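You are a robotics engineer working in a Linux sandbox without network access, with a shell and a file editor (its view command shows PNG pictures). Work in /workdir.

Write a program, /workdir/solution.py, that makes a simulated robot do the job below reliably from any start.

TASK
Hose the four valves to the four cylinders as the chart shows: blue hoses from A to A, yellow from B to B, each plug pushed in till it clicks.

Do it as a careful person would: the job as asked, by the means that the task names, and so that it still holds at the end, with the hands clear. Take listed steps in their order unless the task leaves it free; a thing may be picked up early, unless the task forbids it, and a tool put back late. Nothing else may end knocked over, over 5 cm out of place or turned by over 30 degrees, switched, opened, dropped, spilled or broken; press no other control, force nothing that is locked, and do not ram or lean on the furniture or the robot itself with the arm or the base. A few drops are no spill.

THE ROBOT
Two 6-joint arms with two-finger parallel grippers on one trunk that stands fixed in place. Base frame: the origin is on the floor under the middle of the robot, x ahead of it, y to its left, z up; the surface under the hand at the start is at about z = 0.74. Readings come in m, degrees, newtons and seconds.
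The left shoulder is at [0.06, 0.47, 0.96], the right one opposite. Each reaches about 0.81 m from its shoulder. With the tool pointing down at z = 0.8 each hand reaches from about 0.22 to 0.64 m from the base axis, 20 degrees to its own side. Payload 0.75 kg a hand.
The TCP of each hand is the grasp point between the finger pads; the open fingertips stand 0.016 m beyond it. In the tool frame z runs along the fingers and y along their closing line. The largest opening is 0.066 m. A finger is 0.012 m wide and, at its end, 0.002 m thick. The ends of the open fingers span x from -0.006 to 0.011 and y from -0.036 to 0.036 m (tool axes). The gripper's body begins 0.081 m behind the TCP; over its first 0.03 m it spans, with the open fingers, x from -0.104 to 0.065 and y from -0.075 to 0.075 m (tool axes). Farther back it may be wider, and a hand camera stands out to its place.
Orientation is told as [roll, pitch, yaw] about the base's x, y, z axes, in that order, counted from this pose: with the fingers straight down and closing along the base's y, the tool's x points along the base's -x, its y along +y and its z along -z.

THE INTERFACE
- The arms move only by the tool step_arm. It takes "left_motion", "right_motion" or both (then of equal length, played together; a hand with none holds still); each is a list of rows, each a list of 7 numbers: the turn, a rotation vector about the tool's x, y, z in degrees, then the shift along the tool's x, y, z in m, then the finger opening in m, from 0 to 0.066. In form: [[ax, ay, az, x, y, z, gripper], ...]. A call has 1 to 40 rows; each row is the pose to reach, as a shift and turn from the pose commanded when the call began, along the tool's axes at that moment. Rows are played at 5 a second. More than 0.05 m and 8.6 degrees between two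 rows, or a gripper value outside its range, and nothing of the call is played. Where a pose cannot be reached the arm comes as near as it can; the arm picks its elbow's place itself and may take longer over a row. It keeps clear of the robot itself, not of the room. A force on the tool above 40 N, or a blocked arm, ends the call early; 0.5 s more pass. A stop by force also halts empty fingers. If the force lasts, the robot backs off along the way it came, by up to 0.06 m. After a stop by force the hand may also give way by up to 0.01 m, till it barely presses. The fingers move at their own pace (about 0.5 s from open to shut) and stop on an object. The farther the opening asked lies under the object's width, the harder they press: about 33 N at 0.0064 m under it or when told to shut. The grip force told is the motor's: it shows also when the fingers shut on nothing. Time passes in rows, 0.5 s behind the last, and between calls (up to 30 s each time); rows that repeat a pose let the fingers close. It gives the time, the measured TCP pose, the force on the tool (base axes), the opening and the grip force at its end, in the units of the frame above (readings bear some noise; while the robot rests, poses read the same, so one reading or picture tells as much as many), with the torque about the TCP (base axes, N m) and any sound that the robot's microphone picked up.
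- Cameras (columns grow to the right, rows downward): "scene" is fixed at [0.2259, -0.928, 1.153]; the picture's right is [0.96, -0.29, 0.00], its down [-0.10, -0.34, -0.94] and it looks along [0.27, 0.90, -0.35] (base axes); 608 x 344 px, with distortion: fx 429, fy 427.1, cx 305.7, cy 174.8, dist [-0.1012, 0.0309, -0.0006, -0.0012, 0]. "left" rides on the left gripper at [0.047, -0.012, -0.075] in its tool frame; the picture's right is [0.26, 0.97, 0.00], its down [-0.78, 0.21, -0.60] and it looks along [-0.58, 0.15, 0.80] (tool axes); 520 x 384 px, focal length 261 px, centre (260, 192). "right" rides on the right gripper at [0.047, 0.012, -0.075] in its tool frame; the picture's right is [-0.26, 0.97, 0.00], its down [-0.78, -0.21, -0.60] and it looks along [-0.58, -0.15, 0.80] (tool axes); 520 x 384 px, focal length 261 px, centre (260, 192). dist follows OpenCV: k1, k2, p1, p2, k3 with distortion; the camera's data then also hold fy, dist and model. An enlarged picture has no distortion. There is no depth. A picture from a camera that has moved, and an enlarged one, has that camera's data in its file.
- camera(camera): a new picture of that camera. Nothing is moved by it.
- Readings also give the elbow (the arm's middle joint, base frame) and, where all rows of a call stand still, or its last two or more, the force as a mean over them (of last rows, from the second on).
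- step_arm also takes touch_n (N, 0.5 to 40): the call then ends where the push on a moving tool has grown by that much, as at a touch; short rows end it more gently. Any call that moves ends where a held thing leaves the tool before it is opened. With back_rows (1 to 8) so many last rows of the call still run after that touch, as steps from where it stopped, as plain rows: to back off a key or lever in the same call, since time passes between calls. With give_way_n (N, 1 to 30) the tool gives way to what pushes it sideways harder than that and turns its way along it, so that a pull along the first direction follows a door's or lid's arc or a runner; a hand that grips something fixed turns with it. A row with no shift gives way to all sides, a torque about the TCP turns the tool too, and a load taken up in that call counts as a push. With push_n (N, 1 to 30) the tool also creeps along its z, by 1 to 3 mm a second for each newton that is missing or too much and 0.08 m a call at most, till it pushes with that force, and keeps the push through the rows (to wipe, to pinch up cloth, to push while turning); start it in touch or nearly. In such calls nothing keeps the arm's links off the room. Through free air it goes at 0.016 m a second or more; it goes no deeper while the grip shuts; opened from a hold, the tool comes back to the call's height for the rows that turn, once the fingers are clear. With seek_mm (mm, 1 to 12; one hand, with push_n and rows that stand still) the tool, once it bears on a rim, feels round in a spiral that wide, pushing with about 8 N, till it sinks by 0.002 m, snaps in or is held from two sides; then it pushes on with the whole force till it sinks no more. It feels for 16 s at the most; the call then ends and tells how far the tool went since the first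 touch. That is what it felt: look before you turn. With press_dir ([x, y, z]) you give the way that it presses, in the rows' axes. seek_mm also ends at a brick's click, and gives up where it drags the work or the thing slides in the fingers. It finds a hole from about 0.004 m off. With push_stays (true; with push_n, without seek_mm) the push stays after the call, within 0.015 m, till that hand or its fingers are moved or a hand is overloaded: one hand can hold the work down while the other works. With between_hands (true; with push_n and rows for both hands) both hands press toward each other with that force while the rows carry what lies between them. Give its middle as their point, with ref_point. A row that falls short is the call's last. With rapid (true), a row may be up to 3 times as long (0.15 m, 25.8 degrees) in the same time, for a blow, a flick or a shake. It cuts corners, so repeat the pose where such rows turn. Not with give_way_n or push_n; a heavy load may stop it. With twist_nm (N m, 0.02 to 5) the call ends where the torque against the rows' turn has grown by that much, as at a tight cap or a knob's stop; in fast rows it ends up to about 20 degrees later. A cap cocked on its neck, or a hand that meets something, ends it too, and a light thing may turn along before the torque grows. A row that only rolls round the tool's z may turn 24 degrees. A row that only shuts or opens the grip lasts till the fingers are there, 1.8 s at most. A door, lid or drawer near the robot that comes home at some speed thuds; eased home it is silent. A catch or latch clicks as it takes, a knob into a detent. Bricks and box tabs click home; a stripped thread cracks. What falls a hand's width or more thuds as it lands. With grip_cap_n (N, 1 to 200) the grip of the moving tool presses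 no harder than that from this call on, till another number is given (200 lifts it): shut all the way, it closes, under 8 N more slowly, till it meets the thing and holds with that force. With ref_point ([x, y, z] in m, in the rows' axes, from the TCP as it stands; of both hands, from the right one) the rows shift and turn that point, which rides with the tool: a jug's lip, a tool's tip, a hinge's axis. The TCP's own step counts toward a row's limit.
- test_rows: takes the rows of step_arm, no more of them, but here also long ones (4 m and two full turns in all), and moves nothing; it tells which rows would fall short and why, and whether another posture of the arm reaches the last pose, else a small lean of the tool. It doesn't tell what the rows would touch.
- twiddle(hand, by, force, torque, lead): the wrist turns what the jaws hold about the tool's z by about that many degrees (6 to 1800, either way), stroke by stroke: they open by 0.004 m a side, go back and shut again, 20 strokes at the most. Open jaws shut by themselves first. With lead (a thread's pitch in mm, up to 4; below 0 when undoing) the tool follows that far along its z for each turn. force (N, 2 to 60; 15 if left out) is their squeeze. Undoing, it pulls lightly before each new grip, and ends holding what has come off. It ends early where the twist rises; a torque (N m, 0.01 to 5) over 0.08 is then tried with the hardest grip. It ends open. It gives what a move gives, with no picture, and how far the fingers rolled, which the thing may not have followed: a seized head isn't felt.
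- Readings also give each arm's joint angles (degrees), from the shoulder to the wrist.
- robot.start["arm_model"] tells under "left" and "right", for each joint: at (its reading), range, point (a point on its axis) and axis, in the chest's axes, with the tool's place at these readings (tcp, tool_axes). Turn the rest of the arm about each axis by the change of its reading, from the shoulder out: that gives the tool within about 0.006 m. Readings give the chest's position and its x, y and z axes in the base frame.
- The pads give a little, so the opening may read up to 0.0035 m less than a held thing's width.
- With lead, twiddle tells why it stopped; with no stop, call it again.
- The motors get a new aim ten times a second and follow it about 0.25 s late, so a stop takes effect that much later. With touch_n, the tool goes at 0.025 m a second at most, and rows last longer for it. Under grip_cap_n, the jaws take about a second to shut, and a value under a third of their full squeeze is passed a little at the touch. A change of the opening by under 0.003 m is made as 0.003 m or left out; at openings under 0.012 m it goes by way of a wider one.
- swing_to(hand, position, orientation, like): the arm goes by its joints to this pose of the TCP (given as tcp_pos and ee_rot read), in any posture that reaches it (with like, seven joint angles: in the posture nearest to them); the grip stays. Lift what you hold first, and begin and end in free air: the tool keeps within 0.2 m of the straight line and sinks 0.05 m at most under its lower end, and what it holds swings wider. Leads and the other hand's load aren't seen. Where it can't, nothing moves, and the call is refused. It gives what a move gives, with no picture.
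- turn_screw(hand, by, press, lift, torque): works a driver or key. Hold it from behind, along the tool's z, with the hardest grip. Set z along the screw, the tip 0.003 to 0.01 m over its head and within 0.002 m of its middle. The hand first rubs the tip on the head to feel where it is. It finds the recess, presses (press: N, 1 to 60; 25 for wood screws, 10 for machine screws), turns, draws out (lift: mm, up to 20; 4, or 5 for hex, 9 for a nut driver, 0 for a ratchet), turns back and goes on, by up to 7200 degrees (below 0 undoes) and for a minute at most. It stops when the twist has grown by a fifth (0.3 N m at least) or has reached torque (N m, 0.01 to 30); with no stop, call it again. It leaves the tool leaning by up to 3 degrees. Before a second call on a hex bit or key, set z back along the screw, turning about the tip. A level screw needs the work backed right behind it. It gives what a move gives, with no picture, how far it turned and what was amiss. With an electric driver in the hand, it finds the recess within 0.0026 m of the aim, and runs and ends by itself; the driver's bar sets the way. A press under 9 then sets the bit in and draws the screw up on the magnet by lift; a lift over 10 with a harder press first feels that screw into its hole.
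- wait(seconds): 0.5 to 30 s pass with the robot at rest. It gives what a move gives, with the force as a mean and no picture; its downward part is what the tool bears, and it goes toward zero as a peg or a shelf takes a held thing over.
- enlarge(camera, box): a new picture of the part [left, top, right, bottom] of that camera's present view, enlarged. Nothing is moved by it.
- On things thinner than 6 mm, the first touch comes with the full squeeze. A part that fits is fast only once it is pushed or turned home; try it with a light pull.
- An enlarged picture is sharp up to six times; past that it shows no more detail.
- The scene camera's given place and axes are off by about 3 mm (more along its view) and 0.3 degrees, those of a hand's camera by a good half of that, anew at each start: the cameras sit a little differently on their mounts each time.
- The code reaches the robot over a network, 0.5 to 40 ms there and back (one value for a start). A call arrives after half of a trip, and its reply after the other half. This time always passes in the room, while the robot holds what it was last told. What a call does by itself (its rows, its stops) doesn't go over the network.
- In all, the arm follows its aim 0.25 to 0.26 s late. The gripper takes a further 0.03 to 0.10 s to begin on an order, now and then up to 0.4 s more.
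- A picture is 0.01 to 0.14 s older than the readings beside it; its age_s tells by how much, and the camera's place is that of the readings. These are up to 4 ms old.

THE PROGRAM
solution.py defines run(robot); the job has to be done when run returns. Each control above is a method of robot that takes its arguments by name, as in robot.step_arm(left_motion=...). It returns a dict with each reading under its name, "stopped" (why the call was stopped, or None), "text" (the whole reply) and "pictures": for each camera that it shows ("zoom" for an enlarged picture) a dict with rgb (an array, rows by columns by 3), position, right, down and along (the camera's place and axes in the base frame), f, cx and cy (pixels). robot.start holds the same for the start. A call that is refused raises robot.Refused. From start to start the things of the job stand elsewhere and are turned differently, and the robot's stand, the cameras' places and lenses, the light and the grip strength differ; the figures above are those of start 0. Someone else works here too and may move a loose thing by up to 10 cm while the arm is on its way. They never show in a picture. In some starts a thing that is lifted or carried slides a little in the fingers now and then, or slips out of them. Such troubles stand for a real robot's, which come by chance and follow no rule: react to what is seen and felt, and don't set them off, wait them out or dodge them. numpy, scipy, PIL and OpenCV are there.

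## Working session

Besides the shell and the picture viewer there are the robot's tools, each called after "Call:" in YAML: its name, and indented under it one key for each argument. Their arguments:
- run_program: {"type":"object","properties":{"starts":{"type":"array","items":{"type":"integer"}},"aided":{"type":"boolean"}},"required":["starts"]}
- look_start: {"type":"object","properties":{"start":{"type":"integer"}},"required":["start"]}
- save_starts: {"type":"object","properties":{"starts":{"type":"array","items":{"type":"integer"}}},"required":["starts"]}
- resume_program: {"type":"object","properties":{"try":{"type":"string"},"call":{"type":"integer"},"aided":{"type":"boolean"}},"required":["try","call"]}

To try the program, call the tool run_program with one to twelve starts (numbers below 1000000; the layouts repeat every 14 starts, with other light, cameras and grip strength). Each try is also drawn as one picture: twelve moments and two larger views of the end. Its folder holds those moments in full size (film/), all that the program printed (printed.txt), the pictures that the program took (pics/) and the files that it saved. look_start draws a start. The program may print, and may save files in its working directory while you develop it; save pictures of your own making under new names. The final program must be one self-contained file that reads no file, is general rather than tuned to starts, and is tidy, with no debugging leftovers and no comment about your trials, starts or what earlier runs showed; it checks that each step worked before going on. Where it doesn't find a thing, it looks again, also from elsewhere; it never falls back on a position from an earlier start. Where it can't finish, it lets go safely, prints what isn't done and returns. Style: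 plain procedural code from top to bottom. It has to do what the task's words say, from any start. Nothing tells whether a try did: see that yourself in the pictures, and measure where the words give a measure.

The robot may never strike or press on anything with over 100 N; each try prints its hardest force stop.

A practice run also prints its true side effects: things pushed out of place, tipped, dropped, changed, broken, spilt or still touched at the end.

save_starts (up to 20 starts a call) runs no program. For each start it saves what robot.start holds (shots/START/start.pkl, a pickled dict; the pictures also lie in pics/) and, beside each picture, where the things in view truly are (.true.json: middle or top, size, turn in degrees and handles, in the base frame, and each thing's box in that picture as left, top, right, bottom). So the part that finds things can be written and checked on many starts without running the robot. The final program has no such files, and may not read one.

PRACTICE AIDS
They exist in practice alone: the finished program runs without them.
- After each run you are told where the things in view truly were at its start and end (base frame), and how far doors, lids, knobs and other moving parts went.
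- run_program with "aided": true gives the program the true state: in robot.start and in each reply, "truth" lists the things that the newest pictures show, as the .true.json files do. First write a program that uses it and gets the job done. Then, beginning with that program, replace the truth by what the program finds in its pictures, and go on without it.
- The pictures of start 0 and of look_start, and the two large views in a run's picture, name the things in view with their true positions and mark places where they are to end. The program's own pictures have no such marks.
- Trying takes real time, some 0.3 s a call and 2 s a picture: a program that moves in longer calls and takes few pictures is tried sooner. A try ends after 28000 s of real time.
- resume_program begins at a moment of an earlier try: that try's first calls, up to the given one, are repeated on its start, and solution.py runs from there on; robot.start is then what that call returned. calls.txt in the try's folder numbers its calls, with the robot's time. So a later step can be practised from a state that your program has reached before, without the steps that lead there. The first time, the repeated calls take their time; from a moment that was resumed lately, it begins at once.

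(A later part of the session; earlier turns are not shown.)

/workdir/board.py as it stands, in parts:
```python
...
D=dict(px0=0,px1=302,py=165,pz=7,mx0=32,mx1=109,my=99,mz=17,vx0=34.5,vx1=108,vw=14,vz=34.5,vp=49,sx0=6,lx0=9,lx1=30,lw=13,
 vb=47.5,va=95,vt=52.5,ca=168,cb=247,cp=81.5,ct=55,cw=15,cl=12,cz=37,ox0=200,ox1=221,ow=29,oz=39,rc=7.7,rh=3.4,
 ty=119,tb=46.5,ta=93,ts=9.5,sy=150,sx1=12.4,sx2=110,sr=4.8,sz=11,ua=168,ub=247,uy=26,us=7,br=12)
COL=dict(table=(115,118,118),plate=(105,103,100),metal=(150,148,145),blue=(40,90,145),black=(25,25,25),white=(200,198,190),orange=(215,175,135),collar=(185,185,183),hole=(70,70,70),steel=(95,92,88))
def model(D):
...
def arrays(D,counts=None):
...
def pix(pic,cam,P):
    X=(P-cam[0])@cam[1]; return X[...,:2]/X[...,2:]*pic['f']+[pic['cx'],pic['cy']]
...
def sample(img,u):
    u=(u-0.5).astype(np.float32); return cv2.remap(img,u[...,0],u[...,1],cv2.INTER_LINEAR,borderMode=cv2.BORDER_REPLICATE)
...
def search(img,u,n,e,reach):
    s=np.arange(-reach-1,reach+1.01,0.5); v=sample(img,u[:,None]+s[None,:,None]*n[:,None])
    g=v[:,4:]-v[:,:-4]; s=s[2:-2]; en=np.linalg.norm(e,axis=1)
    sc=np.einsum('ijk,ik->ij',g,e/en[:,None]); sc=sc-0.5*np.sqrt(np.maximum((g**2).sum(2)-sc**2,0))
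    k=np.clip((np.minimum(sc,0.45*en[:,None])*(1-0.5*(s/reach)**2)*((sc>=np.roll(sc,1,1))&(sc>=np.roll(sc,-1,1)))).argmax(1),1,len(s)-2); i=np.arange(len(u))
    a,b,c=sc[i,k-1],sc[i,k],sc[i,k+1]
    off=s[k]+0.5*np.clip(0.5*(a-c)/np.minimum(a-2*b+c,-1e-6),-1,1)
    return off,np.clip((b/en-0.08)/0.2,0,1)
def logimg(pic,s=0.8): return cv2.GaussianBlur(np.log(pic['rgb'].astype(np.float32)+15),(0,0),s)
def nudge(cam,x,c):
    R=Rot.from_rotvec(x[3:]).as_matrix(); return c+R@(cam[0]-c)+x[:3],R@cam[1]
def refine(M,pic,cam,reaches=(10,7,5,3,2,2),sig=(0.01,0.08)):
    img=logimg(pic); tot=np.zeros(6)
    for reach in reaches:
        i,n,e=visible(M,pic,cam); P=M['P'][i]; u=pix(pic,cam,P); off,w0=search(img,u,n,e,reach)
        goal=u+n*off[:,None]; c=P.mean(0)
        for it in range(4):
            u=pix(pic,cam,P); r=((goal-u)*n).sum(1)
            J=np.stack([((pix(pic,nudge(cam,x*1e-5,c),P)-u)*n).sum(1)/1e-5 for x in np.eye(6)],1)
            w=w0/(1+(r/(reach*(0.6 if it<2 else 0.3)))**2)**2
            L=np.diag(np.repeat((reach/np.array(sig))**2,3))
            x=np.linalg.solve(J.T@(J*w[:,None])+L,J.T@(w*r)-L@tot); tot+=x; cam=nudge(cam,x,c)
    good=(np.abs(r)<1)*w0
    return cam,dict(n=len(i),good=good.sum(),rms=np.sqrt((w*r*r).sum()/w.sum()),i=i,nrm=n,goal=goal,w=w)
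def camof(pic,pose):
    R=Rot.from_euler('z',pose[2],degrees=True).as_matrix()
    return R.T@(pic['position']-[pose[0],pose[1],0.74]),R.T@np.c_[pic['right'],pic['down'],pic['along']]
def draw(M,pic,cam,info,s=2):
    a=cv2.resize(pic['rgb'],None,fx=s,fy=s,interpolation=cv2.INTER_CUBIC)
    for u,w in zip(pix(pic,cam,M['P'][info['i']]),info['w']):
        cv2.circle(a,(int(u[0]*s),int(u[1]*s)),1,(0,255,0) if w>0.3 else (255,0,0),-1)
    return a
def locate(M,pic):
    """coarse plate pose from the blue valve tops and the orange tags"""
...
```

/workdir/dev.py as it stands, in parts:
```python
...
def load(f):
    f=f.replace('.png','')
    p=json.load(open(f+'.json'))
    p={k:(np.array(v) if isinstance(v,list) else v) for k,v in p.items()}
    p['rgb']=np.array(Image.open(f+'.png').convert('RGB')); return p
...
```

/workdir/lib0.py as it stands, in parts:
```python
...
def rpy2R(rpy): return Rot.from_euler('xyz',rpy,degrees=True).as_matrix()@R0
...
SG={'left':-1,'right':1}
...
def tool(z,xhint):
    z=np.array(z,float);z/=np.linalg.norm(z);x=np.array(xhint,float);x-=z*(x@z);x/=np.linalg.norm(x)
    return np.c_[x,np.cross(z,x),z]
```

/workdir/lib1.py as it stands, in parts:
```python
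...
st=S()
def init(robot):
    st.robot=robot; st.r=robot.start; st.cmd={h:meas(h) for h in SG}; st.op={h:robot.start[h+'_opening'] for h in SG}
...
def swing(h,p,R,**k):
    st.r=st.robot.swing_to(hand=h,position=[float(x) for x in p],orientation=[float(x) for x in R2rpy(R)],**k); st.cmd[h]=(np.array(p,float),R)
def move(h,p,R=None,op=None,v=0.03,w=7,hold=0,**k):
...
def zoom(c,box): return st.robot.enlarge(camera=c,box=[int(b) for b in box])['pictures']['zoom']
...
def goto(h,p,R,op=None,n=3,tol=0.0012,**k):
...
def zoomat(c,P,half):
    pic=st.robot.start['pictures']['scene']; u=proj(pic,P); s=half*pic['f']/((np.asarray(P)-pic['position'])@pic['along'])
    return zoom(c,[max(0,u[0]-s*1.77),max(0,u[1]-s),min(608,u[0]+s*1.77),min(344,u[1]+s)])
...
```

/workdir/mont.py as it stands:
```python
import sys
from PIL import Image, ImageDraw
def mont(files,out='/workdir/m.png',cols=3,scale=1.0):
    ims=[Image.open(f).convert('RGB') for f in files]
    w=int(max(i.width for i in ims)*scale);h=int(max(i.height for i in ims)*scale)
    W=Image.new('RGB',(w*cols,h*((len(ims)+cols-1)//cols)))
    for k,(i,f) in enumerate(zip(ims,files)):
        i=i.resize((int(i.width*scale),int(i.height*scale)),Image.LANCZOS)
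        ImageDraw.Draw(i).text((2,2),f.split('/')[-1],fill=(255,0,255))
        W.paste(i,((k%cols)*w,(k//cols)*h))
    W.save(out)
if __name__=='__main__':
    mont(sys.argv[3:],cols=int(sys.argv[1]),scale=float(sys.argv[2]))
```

View /workdir/m.png

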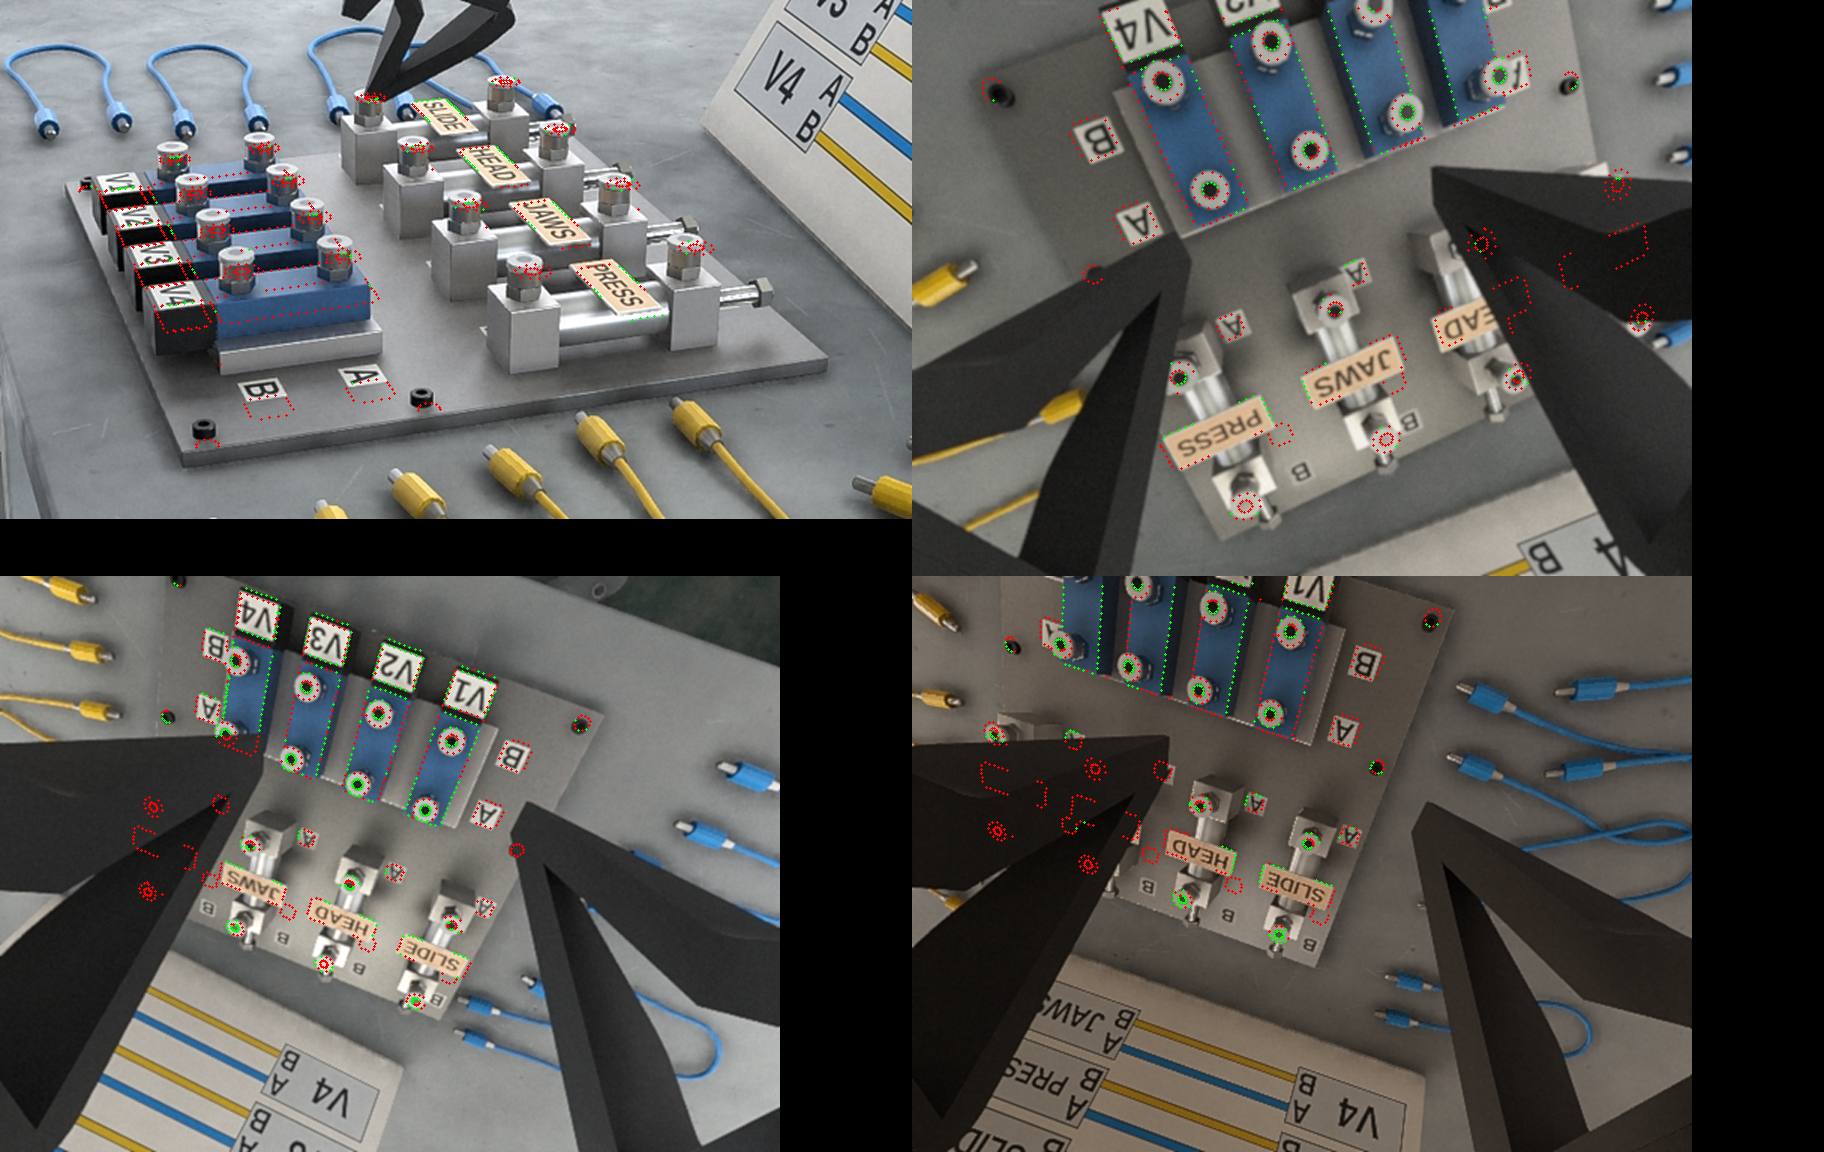

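```bash
cd /workdir; cat > t.py <<'EOF'
from dev import *
from board import *
import glob,time,pickle
from scipy.optimize import least_squares
D.update(ub=262,vw=13,ox0=199,ox1=219,uy=27,us=6.5,sy=148)
M=arrays(D)
fs=['runs/003_start0/pics/006_zoom']+[f[:-4] for f in sorted(glob.glob('runs/006_start*/pics/*.png')) if '000_' not in f]+['runs/003_start0/pics/003_right','runs/003_start0/pics/004_zoom']
pics=[load(f) for f in fs]; cams=[]; poses=[]
for f,pic in zip(fs,pics):
    scene=pic['position'][1]<-0.6
    if 'zoom' in f and not scene: cam=cams[-1]; c=[refine(M,pic,cam)]
    else:
        pose=locate(M,pic)[1]
        c=[refine(M,pic,camof(pic,pose+[0,dy,0]),sig=(0.01,0.01) if scene else (0.01,0.08)) for dy in ((-0.02,-0.01,0,0.01,0.02,0.03) if scene else (0,))]
    cam,info=max(c,key=lambda x:x[1]['good']); cams.append(cam)
keys=[k for k in D if k not in('px0','px1','py','pz','mx0','mx1','my','cw','cl','cz','br','vb')]
for rnd in range(5):
    M=arrays(D); infos=[]
    for j,pic in enumerate(pics):
        cams[j],info=refine(M,pic,cams[j],reaches=(6,4,3) if rnd<3 else (3,2)); infos.append(info)
    P0=M['P']; dP=np.stack([arrays({**D,k:D[k]+1},M['cnt'])['P']-P0 for k in keys],-1)
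    nk=len(keys); Js=[];rs=[]
    for j,(pic,cam,info) in enumerate(zip(pics,cams,infos)):
        i,n,w=info['i'],info['nrm'],np.sqrt(info['w']); P=P0[i]; u=pix(pic,cam,P); J=np.zeros((len(i),nk+6*len(pics)))
        for k in range(nk): J[:,k]=((pix(pic,cam,P+dP[i,:,k]*0.01)-u)*n).sum(1)/0.01
        for k in range(6): J[:,nk+6*j+k]=((pix(pic,nudge(cam,np.eye(6)[k]*1e-5,P.mean(0)),P)-u)*n).sum(1)/1e-5
        Js.append(J*w[:,None]); rs.append(((info['goal']-u)*n).sum(1)*w)
    J=np.vstack(Js); r=np.concatenate(rs); L=np.r_[[0.5]*nk,[1]*(6*len(pics))]; L[keys.index('cp')]=1e6
    x=np.linalg.solve(J.T@J+np.diag(L),J.T@r)
    for k,dx in zip(keys,x): D[k]=round(float(D[k]+dx),2)
    for j in range(len(pics)): cams[j]=nudge(cams[j],x[nk+6*j:nk+6*j+6],P0[infos[j]['i']].mean(0))
    print(rnd,sum(i['good'] for i in infos),np.sqrt(np.mean(r**2)))
print(D)
for f,pic,cam,info in zip(fs,pics,cams,infos):
    R=np.c_[pic['right'],pic['down'],pic['along']]@cam[1].T
    print(f[5:],info['n'],int(info['good']),round(info['rms'],2),'origin',pic['position']-R@cam[0],'rot',np.round(Rot.from_matrix(R).as_rotvec(degrees=True),2),'camz',round(cam[0][2]+0.74-pic['position'][2],4))
pickle.dump(D,open('D.pkl','wb'))
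ims=[]
for j in [0,3,8,15]:
    a=np.zeros((576,912,3),np.uint8); b=draw(M,pics[j],cams[j],infos[j],1.5); a[:b.shape[0],:b.shape[1]]=b; ims.append(a)
Image.fromarray(np.vstack([np.hstack(ims[:2]),np.hstack(ims[2:])])).save('m.png')
EOF
python3 t.py
```

```text
0 5007.817389694408 0.2938043499181795
1 6524.480859907888 0.29429687972629937
2 7751.063471067775 0.276545567363444
3 8340.644502226785 0.18668812008268354
4 8439.403987381906 0.1826072031495639
{'px0': 0, 'px1': 302, 'py': 165, 'pz': 7, 'mx0': 32, 'mx1': 109, 'my': 99, 'mz': 16.8, 'vx0': 33.97, 'vx1': 107.38, 'vw': 13.95, 'vz': 36.55, 'vp': 48.86, 'sx0': 5.94, 'lx0': 8.44, 'lx1': 29.53, 'lw': 13.76, 'vb': 47.5, 'va': 94.42, 'vt': 54.25, 'ca': 169.7, 'cb': 249.26, 'cp': 81.5, 'ct': 55.99, 'cw': 15, 'cl': 12, 'cz': 37, 'ox0': 203.12, 'ox1': 225.91, 'ow': 28.75, 'oz': 37.43, 'rc': 8.34, 'rh': 3.3, 'ty': 118.09, 'tb': 47.58, 'ta': 94.43, 'ts': 9.38, 'sy': 150.11, 'sx1': 13.73, 'sx2': 111.59, 'sr': 4.89, 'sz': 10.0, 'ua': 169.76, 'ub': 267.44, 'uy': 27.48, 'us': 8.33, 'br': 12}
003_start0/pics/006_zoom 847 313 0.35 origin [ 0.3669 -0.0822  0.7374] rot [ 0.07 -0.1  -0.29] camz 0.0038
006_start0/pics/003_zoom 771 316 0.35 origin [ 0.3671 -0.0813  0.737 ] rot [ 0.09 -0.11 -0.19] camz 0.0046
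006_start0/pics/006_left 1049 786 0.25 origin [ 0.3497 -0.0427  0.737 ] rot [ 0.79  0.67 -1.21] camz 0.0023
006_start0/pics/007_zoom 687 525 0.26 origin [ 0.3498 -0.0427  0.7368] rot [ 0.77  0.66 -1.24] camz 0.0025
006_start0/pics/010_right 1044 731 0.31 origin [ 0.3537 -0.0377  0.7365] rot [ 2.16 -0.2   0.45] camz 0.0029
006_start0/pics/011_zoom 749 567 0.27 origin [ 0.3538 -0.0374  0.737 ] rot [ 2.17 -0.02  0.44] camz 0.0024
006_start1/pics/003_zoom 710 488 0.3 origin [ 0.2581 -0.033   0.732 ] rot [-0.19  0.45  0.09] camz 0.0042
006_start1/pics/005_left 581 413 0.25 origin [ 0.2524 -0.0521  0.7356] rot [-0.64 -0.13 -1.15] camz 0.005
006_start1/pics/006_zoom 325 233 0.21 origin [ 0.2525 -0.0521  0.7355] rot [-0.73 -0.14 -1.18] camz 0.0053
006_start1/pics/010_right 715 517 0.24 origin [ 0.2571 -0.0491  0.7318] rot [-1.16 -1.29 -0.91] camz 0.0058
006_start1/pics/011_zoom 314 215 0.26 origin [ 0.2573 -0.0491  0.7311] rot [-1.25 -1.44 -0.95] camz 0.0062
006_start3/pics/003_zoom 774 671 0.29 origin [ 0.3081 -0.0885  0.7342] rot [-0.01  0.42 -0.11] camz 0.0034
006_start3/pics/005_left 810 542 0.22 origin [ 0.3095 -0.1078  0.7329] rot [ 0.11 -0.82  0.76] camz 0.0059
006_start3/pics/006_zoom 355 267 0.29 origin [ 0.3094 -0.1076  0.7327] rot [ 0.13 -0.9   0.74] camz 0.0059
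006_start3/pics/010_right 1023 778 0.22 origin [ 0.3201 -0.1325  0.7326] rot [-5.48 -1.56  2.65] camz 0.014
006_start3/pics/011_zoom 397 293 0.31 origin [ 0.3201 -0.1325  0.7324] rot [-5.48 -1.63  2.64] camz 0.0142
003_start0/pics/003_right 764 529 0.28 origin [ 0.3544 -0.0396  0.7392] rot [ 2.08 -0.56  0.03] camz 0.0024
003_start0/pics/004_zoom 356 245 0.28 origin [ 0.3545 -0.0395  0.7394] rot [ 2.09 -0.61  0.  ] camz 0.0021
```

View /workdir/m.png

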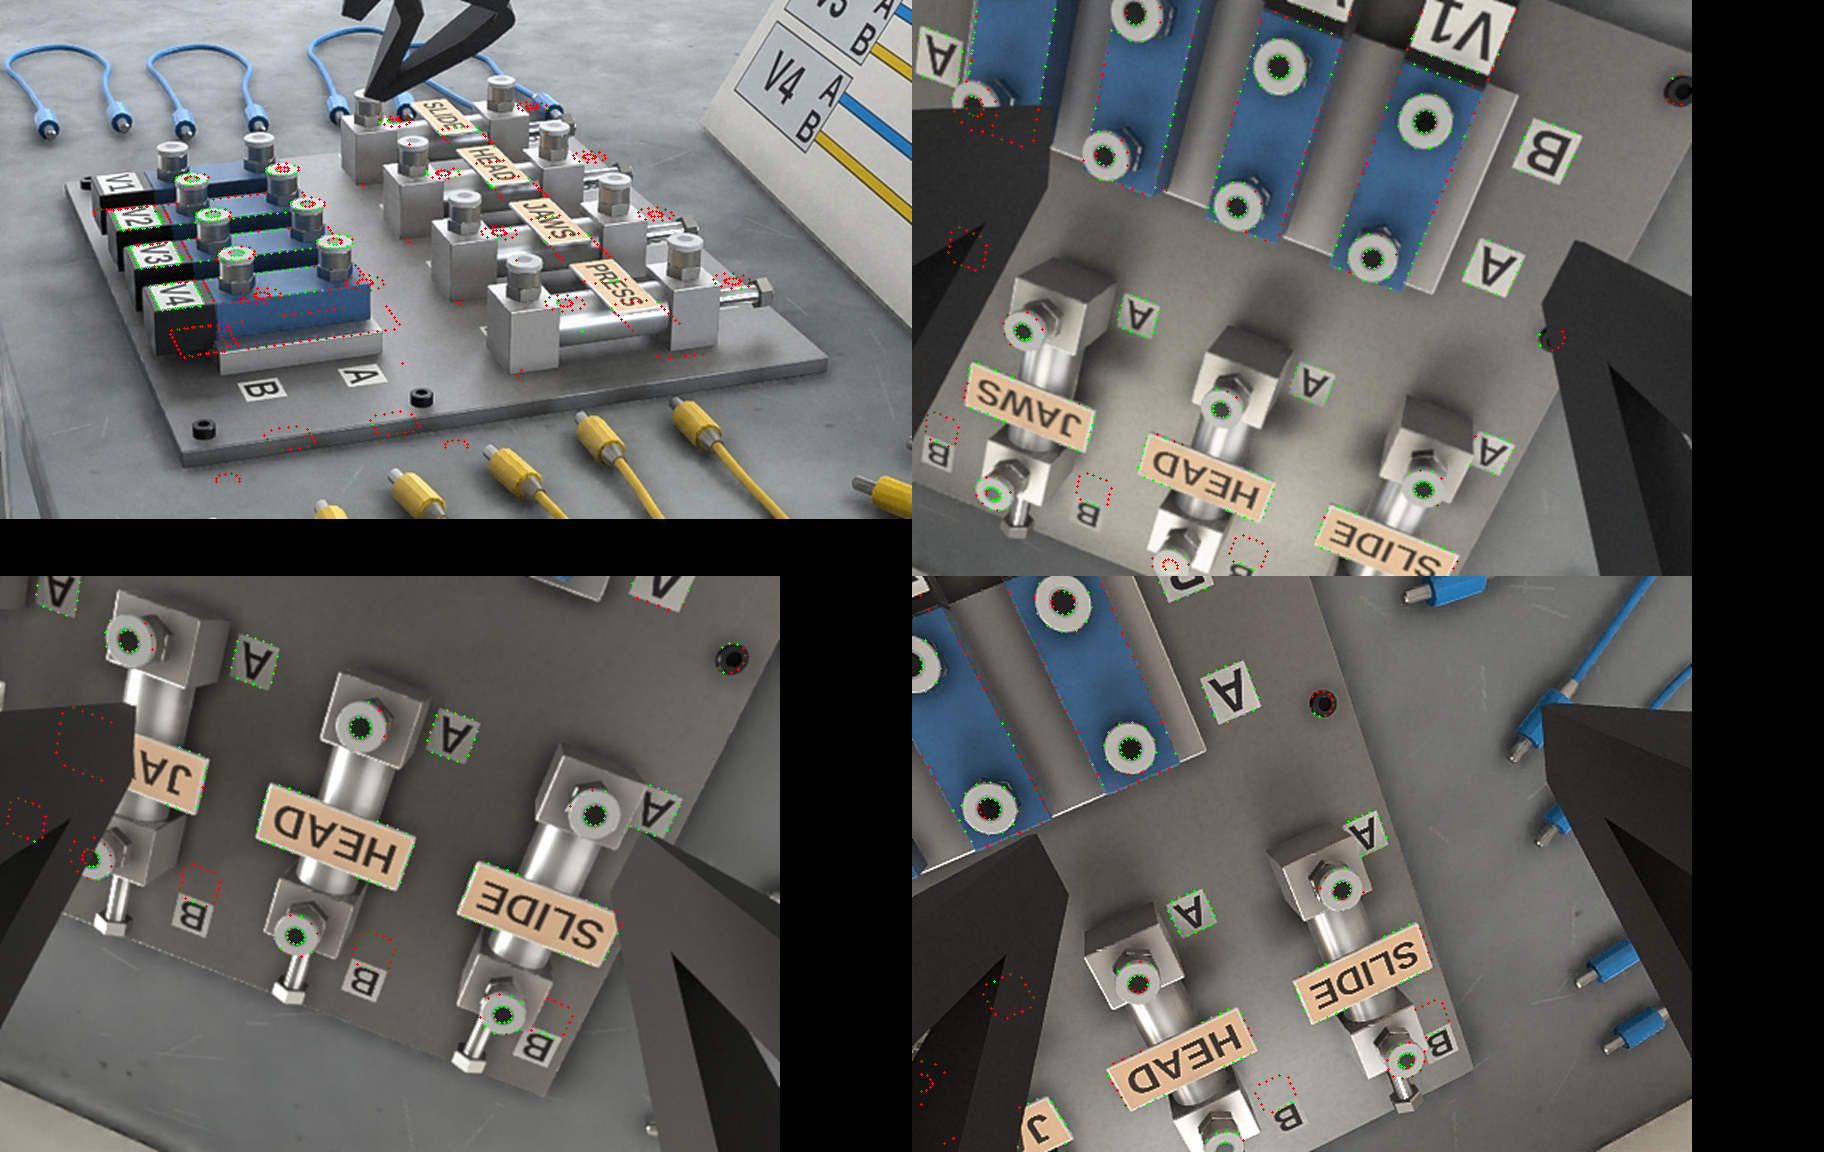

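```bash
cd /workdir; python3 - <<'EOF'
import re
s=open('board.py').read()
s=s.replace("""    s=np.arange(-reach-1,reach+1.01,0.5); v=sample(img,u[:,None]+s[None,:,None]*n[:,None])
    g=v[:,4:]-v[:,:-4]; s=s[2:-2]; en=np.linalg.norm(e,axis=1)""","""    s=np.arange(-reach-2,reach+2.01,0.5); v=sample(img,u[:,None]+s[None,:,None]*n[:,None])
    lin=v[:,4:]-v[:,:-4]; g=np.log(v[:,4:]+15)-np.log(v[:,:-4]+15); s=s[2:-2]; en=np.linalg.norm(e,axis=1)""")
s=s.replace("""    a,b,c=sc[i,k-1],sc[i,k],sc[i,k+1]
    off=s[k]+0.5*np.clip(0.5*(a-c)/np.minimum(a-2*b+c,-1e-6),-1,1)
    return off,np.clip((b/en-0.08)/0.2,0,1)""","""    q=sc[i,k]; lin=np.einsum('ijk,ik->ij',lin,e)
    k=np.clip(np.where(np.abs(np.arange(len(s))-k[:,None])<=2,lin,-np.inf).argmax(1),1,len(s)-2)
    a,b,c=lin[i,k-1],lin[i,k],lin[i,k+1]
    off=s[k]+0.5*np.clip(0.5*(a-c)/np.minimum(a-2*b+c,-1e-6),-1,1)
    return off,np.clip((q/en-0.08)/0.2,0,1)""")
s=s.replace("img=logimg(pic); tot","img=cv2.GaussianBlur(pic['rgb'].astype(np.float32),(0,0),0.7); tot")
open('board.py','w').write(s)
s=open('t.py').read()
s=s.replace("D.update(ub=262,vw=13,ox0=199,ox1=219,uy=27,us=6.5,sy=148)","D.update({k:v*0.9816 for k,v in pickle.load(open('D.pkl','rb')).items()}); D.update(ub=281,pz=6,cp=80,vb=46.5)\nfor k in ['mz','vz','vt','ct','cz','oz','sz']: D[k]-=0.9")
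s=s.replace("(-0.02,-0.01,0,0.01,0.02,0.03)","np.arange(-0.03,0.06,0.008)").replace("pickle.dump(D,open('D.pkl','wb'))","pickle.dump(D,open('D2.pkl','wb'))").replace("print(D)","print({k:round(v,1) for k,v in D.items()})")
open('fitdims.py','w').write(s)
EOF
python3 fitdims.py | cut -c1-900
```

```text
0 8927.497867478236 0.24381491545395798
1 9227.33037004107 0.22980721417530067
2 9284.007510606109 0.2267449635258741
3 9268.648245564078 0.17516659946828492
4 9257.733658057265 0.17480328076571094
{'px0': 0.0, 'px1': 296.4, 'py': 162.0, 'pz': 6, 'mx0': 31.4, 'mx1': 107.0, 'my': 97.2, 'mz': 14.8, 'vx0': 33.5, 'vx1': 105.0, 'vw': 13.7, 'vz': 35.7, 'vp': 48.0, 'sx0': 5.6, 'lx0': 8.3, 'lx1': 28.7, 'lw': 13.3, 'vb': 46.5, 'va': 92.5, 'vt': 53.0, 'ca': 166.5, 'cb': 244.6, 'cp': 80.0, 'ct': 54.3, 'cw': 14.7, 'cl': 11.8, 'cz': 35.4, 'ox0': 199.5, 'ox1': 221.8, 'ow': 28.2, 'oz': 35.8, 'rc': 8.1, 'rh': 3.4, 'ty': 116.1, 'tb': 46.5, 'ta': 92.5, 'ts': 9.2, 'sy': 147.8, 'sx1': 13.6, 'sx2': 109.5, 'sr': 5.1, 'sz': 9.4, 'ua': 166.6, 'ub': 281.1, 'uy': 27.0, 'us': 8.2, 'br': 11.8}
003_start0/pics/006_zoom 850 631 0.25 origin [ 0.3648 -0.0493  0.745 ] rot [ 0.13 -0.24 -0.24] camz -0.0025
006_start0/pics/003_zoom 816 650 0.26 origin [ 0.3647 -0.0494  0.7451] rot [ 0.13 -0.24 -0.25] camz -0.0026
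006_start0/pics/006_left 1023 775 0.23 origin [ 0.3504 -0.0415  0.7429] rot [ 0.78  0.58 -1.22] camz -0.0037
006_start0/pics/007_zoom 657 525 0.23 origin [ 0.3505 -0.0415  0.7427] rot [ 0.73  0.55 -1.25] camz -0.0034
006_start0/pics/010_right 1023 739 0.27 origin [ 0.3544 -0.0375  0.7427] rot [ 2.18 -0.22  0.44] camz -0.0033
006_start0/pics/011_zoom 734 562 0.22 origin [ 0.3545 -0.0373  0.7429] rot [ 2.17 -0.15  0.43] camz -0.0035
006_start1/pics/003_zoom 729 561 0.28 origin [ 0.2569 -0.0483  0.7383] rot [-0.16  0.26  0.13] camz -0.0013
006_start1/pics/005_left 578 439 0.21 origin [ 0.2548 -0.0507  0.742 ] rot [-0.73 -0.15 -1.16] camz -0.0013
006_start1/pics/006_zoom 325 253 0.19 origin [ 0.2547 -0.0506  0.7423] rot [-0.76 -0.04 -1.18] camz -0.0014
006_start1/pics/010_right 719 529 0.22 origin [ 0.2595 -0.0487  0.738 ] rot [-1.19 -1.36 -0.91] camz -0.0005
006_start1/pics/011_zoom 320 232 0.22 origin [ 0.2594 -0.0488  0.7383] rot [-1.24 -1.3  -0.91] camz -0.0007
006_start3/pics/003_zoom 773 676 0.27 origin [ 0.3024 -0.102   0.7436] rot [ 0.01  0.23 -0.1 ] camz -0.0047
006_start3/pics/005_left 801 546 0.2 origin [ 0.311  -0.1053  0.7387] rot [ 0.06 -1.    0.75] camz -0.0
006_start3/pics/006_zoom 352 276 0.22 origin [ 0.3107 -0.1052  0.7391] rot [ 0.02 -0.92  0.72] camz -0.0002
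006_start3/pics/010_right 1001 763 0.19 origin [ 0.3213 -0.1305  0.7386] rot [-5.51 -1.68  2.65] camz 0.0078
006_start3/pics/011_zoom 394 302 0.24 origin [ 0.3212 -0.1306  0.7389] rot [-5.52 -1.64  2.63] camz 0.0077
003_start0/pics/003_right 768 537 0.24 origin [ 0.3566 -0.0409  0.744 ] rot [ 2.11 -0.62  0.02] camz -0.0025
003_start0/pics/004_zoom 348 252 0.28 origin [ 0.3566 -0.0408  0.744 ] rot [ 2.11 -0.62 -0.04] camz -0.0026
```

```bash
cd /workdir; python3 - <<'EOF'
import pickle
D=pickle.load(open('D2.pkl','rb')); D={k:round(v,1) for k,v in D.items()}
s=open('board.py').read()
a=s.index('D=dict('); b=s.index('COL=dict')
open('board.py','w').write(s[:a]+'D='+repr(D)+'\n'+s[b:])
EOF
cat >> lib1.py <<'EOF'
DOWN=np.array([0,0,-1.])
def grip_R(a,side,th):
    a=np.array(a,float); side=np.array(side,float); c,s=np.cos(np.radians(th)),np.sin(np.radians(th))
    return tool(c*a+s*side,s*a-c*side)
def port(n):
    k={'1':1.5,'2':.5,'3':-.5,'4':-1.5,'S':1.5,'H':.5,'J':-.5,'P':-1.5}[n[0]]
    if n[0].isdigit(): return np.array([D['va' if n[1]=='A' else 'vb'],k*D['vp'],D['vt']])/1000
    return np.array([D['ca' if n[1]=='A' else 'cb'],k*D['cp'],D['ct']])/1000
def heading(h,P):
    u=np.array([P[0]-0.06,P[1]+0.47*SG[h],0]); return u/np.linalg.norm(u)
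def track(h,M,pose):
    pic=st.robot.camera(camera=h)['pictures'][h]
    c=[refine(M,pic,camof(pic,np.array(pose)+[dx,dy,0])) for dx in (-.008,0,.008) for dy in (-.008,0,.008)]
    cam,info=max(c,key=lambda x:x[1]['good'])
    R=np.c_[pic['right'],pic['down'],pic['along']]@cam[1].T
    print('track',info['n'],int(info['good']),np.round(Rot.from_matrix(R).as_rotvec(degrees=True),1),pic['position']-R@cam[0])
    return R,pic['position']-R@cam[0]
def tell(h):
    r=st.r; print('   ',r['time_s'],r['stopped'],r[h+'_tcp_pos'],r[h+'_ee_rot'],r[h+'_force'],r[h+'_opening'],[l for l in r['text'].split('\n') if not l.startswith(('left','right','chest','time'))],[k for k in r if not k.startswith(('left','right','chest','time'))])
EOF
cat lib0.py board.py lib1.py > solution.py; cat >> solution.py <<'EOF'
def run(robot):
    init(robot); h='right'; M=arrays(D); pose=(0.36,-0.045,0)
    swing('left',[0.3,0.4,1.05],rpy2R([0,0,0]))
    G=np.array([0.002,0,0.010]); th=47
    R=grip_R([0,1,0],DOWN,th); P=np.array([0.357,-0.287,0.7465]); p=P-R@G
    swing(h,p+[0,0,0.1],R); goto(h,p+[0,0,0.03],R,op=0.035); robot.camera(camera=h)
    goto(h,p,R); zoomat('scene',p,0.08)
    move(h,st.cmd[h][0],op=0.0,hold=4); tell(h)
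    move(h,p+[0,0,0.15]); zoom(h,[195,100,325,196])
    T=port('4B'); Pw=T+[pose[0],pose[1],0.74]
    R=grip_R(DOWN,heading(h,Pw),th); tip=G+0.021*(R.T@DOWN)
    move(h,Pw+[0,0,0.08]-R@tip,R); tell(h)
    goto(h,Pw+[0,0,0.02]-R@tip,R)
    for dz in (0.02,0.008):
        Rb,tb=track(h,M,pose); R2=Rb@R
        goto(h,Rb@(T+[0,0,dz])+tb-R2@tip,R2)
    Rb,tb=track(h,M,pose); zoom(h,[195,100,325,196]); zoomat('scene',Pw,0.05)
    tell(h)
    st.r=robot.step_arm(right_motion=[[0,0,0,0,0,0,0]]*2,push_n=25,seek_mm=5,press_dir=[float(x) for x in R.T@DOWN]); tell(h); print(st.r['text'])
    zoom(h,[195,100,325,196]); zoomat('scene',Pw,0.05)
EOF
```

```text
(no output)
```

Call:
run_program:
  starts: [0]

```text
start 0: the program ran to its end; ended at 38 s after 31 calls; force stops 0; side effects: rig yellow pluga is still touched; picture: runs/007_start0/film.png
truly, at the start (base frame, m): blue air hose middle [0.386, 0.311, 0.743]; blue hose plug middle [0.362, 0.211, 0.746], turned 5.0 degrees; blue hose plug middle [0.406, 0.211, 0.746], turned 13.0 degrees; blue air hose middle [0.473, 0.282, 0.743]; blue hose plug middle [0.441, 0.186, 0.746], turned 0.0 degrees; blue hose plug middle [0.484, 0.181, 0.746], turned 8.0 degrees; blue air hose middle [0.578, 0.277, 0.744]; blue hose plug middle [0.536, 0.183, 0.746], turned 169.0 degrees; blue hose plug middle [0.577, 0.176, 0.746], turned 167.0 degrees; blue air hose middle [0.631, 0.24, 0.744]; blue hose plug middle [0.62, 0.135, 0.746], turned 4.0 degrees; blue hose plug middle [0.66, 0.147, 0.746], turned 0.0 degrees; yellow air hose middle [0.381, -0.386, 0.743]; yellow hose plug middle [0.357, -0.287, 0.746], turned 5.0 degrees; yellow hose plug middle [0.401, -0.286, 0.746], turned 178.0 degrees; yellow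 air hose middle [0.477, -0.366, 0.743]
truly, at the end (base frame, m): blue air hose middle [0.386, 0.311, 0.743]; blue hose plug middle [0.362, 0.211, 0.746], turned 5.0 degrees; blue hose plug middle [0.406, 0.211, 0.746], turned 13.0 degrees; blue air hose middle [0.473, 0.282, 0.743]; blue hose plug middle [0.441, 0.186, 0.746], turned 0.0 degrees; blue hose plug middle [0.484, 0.181, 0.746], turned 8.0 degrees; blue air hose middle [0.578, 0.277, 0.744]; blue hose plug middle [0.536, 0.183, 0.746], turned 169.0 degrees; blue hose plug middle [0.577, 0.176, 0.746], turned 167.0 degrees; blue air hose middle [0.631, 0.24, 0.744]; blue hose plug middle [0.62, 0.135, 0.746], turned 4.0 degrees; blue hose plug middle [0.66, 0.147, 0.746], turned 0.0 degrees; yellow air hose middle [0.462, -0.118, 0.808]; yellow hose plug middle [0.403, -0.121, 0.809], turned 51.0 degrees; yellow hose plug middle [0.427, -0.223, 0.75], turned -9.0 degrees; yellow air hose middle [0.477, -0.366, 0.743]
0.1273, 0.8919] [0.7, -45.2, 44.5] [-5.4, -6.6, 1.9] 0.0116 [] ['stopped', 'text', 'pictures']
  goto 0 [-2.8 -0.7 -1.4] [-0.13  0.11 -0.4   0.71 -0.   -0.67]
  goto 1 [-0.7 -0.5 -2.3] [-0.02 -0.26 -0.16  0.04  0.32  0.06]
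  goto 2 [1.6 0.5 3. ] [ 0.04  0.27  0.21 -0.71 -0.17  0.77]
track 742 388 [ 1.2 -0.7 -0.3] [ 0.3571 -0.0458  0.7473]
  goto 0 [-0.2 -0.8  2.1] [ 0.11  0.38 -0.3   0.76  0.24 -0.64]
  goto 1 [-0.7 -0.3 -1.3] [ 0.02 -0.12 -0.12  0.69  0.16 -0.5 ]
  goto 2 [0.6 0.7 3.4] [-0.03  0.42  0.21 -0.28 -0.51  0.55]
track 752 406 [ 1.2 -0.7 -0.3] [ 0.3575 -0.046   0.7477]
  goto 0 [-1.  -0.8 -1.4] [-0.16 -0.08 -0.32 -1.36  0.41  0.95]
  goto 1 [0.9 0.6 2.5] [ 0.22  0.27  0.13  1.91 -0.18 -1.77]
  goto 2 [-0.2 -0.4 -1.5] [ 0.07 -0.21 -0.18  0.51  0.5  -0.18]
track 773 374 [ 1.1 -0.7 -0.4] [ 0.3571 -0.0461  0.7471]
    26.7 None [0.3981, -0.1248, 0.8354] [0.3, -48.5, 45.2] [2.0, -0.8, 3.4] 0.0116 [] ['stopped', 'text', 'pictures']
    38.2 stopped in row 2 (right hand): it sank and bears again, or is held from two sides; the commanded pose is now the measured one [0.3984, -0.1262, 0.8164] [0.3, -51.3, 46.2] [-2.8, -1.3, 1.0] 0.0116 ['the right tool went since the first touch: [-0.0004, -0.0024, -0.0078]', 'stopped in row 2 (right hand): it sank and bears again, or is held from two sides; the commanded pose is now the measured one'] ['stopped', 'text', 'the right tool went since the first touch', 'stopped in row 2 (right hand)', 'pictures']
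time_s: 38.2
left_tcp_pos: [0.2994, 0.3996, 1.0453]
left_ee_rot: [0.3, 0.8, 0.2]
left_force: [1.2, 0.3, 0.7]
left_mean force: [2.11, -1.4, 0.36]
left_moment: [0.01, 0.14, 0.02]
left_opening: 0.066
left_finger_force: 0.0
left_joint angles: [16.5, -20.1, 0.0, 113.4, -0.1, 87.6, 16.6]
left_elbow: [0.0151, 0.483, 1.2619]
right_tcp_pos: [0.3984, -0.1262, 0.8164]
right_ee_rot: [0.3, -51.3, 46.2]
right_force: [-2.8, -1.3, 1.0]
right_mean force: [-0.76, -0.88, 10.03]
right_moment: [0.09, -0.14, -0.01]
right_opening: 0.0116
right_finger_force: 33.1
right_joint angles: [44.9, 25.6, 0.0, 125.9, -3.2, -22.8, 2.1]
right_elbow: [0.1899, -0.3409, 1.205]
right joints allow a turn about the tool's z of: [170.0, -180.0]
the right tool went since the first touch: [-0.0004, -0.0024, -0.0078]
chest position: [-0.0001, -0.0001, 0.9599]
chest axes: [[1.0, 0.0, 0.0002], [0.0, 1.0, 0.0001], [-0.0002, -0.0001, 1.0]]
stopped in row 2 (right hand): it sank and bears again, or is held from two sides; the commanded pose is now the measured one
```

```bash
cd /workdir; d=$(ls -d runs/* | tail -1); head -30 $d/printed.txt | cut -c1-200; python3 mont.py 4 0.85 $(ls $d/pics/*.png | grep -v 000_)
```

```text
  goto 0 [-3.1 -2.2 -4. ] [ 0.07 -0.31 -0.5  -0.08  0.62  0.29]
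  goto 1 [ 2.8 -1.8  0.5] [ 0.12  0.25  0.15  0.25  0.55 -0.28]
  goto 2 [-1.9  0.6 -1.9] [-0.12 -0.38  0.    0.1  -0.1   0.16]
  goto 0 [ 0.7 -1.1 -0.8] [ 0.12 -0.1   0.08  0.09  0.19  0.26]
  goto 1 [ 2.6 -0.   1.3] [-0.03  0.25  0.09 -0.31  0.27 -0.4 ]
  goto 2 [-0.6 -0.2 -0.5] [-0.08  0.04 -0.19 -0.22  0.27  0.42]
    10.5 None [0.3554, -0.2961, 0.7515] [0.0, 42.9, -89.8] [-2.0, -0.1, 5.5] 0.0116 [] ['stopped', 'text', 'pictures']
    17.1 None [0.398, -0.1273, 0.8919] [0.7, -45.2, 44.5] [-5.4, -6.6, 1.9] 0.0116 [] ['stopped', 'text', 'pictures']
  goto 0 [-2.8 -0.7 -1.4] [-0.13  0.11 -0.4   0.71 -0.   -0.67]
  goto 1 [-0.7 -0.5 -2.3] [-0.02 -0.26 -0.16  0.04  0.32  0.06]
  goto 2 [1.6 0.5 3. ] [ 0.04  0.27  0.21 -0.71 -0.17  0.77]
track 742 388 [ 1.2 -0.7 -0.3] [ 0.3571 -0.0458  0.7473]
  goto 0 [-0.2 -0.8  2.1] [ 0.11  0.38 -0.3   0.76  0.24 -0.64]
  goto 1 [-0.7 -0.3 -1.3] [ 0.02 -0.12 -0.12  0.69  0.16 -0.5 ]
  goto 2 [0.6 0.7 3.4] [-0.03  0.42  0.21 -0.28 -0.51  0.55]
track 752 406 [ 1.2 -0.7 -0.3] [ 0.3575 -0.046   0.7477]
  goto 0 [-1.  -0.8 -1.4] [-0.16 -0.08 -0.32 -1.36  0.41  0.95]
  goto 1 [0.9 0.6 2.5] [ 0.22  0.27  0.13  1.91 -0.18 -1.77]
  goto 2 [-0.2 -0.4 -1.5] [ 0.07 -0.21 -0.18  0.51  0.5  -0.18]
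track 773 374 [ 1.1 -0.7 -0.4] [ 0.3571 -0.0461  0.7471]
    26.7 None [0.3981, -0.1248, 0.8354] [0.3, -48.5, 45.2] [2.0, -0.8, 3.4] 0.0116 [] ['stopped', 'text', 'pictures']
    38.2 stopped in row 2 (right hand): it sank and bears again, or is held from two sides; the commanded pose is now the measured one [0.3984, -0.1262, 0.8164] [0.3, -51.3, 46.2] [-2.8, -1.3, 1.0] 0.
time_s: 38.2
left_tcp_pos: [0.2994, 0.3996, 1.0453]
left_ee_rot: [0.3, 0.8, 0.2]
left_force: [1.2, 0.3, 0.7]
left_mean force: [2.11, -1.4, 0.36]
left_moment: [0.01, 0.14, 0.02]
left_opening: 0.066
left_finger_force: 0.0
```

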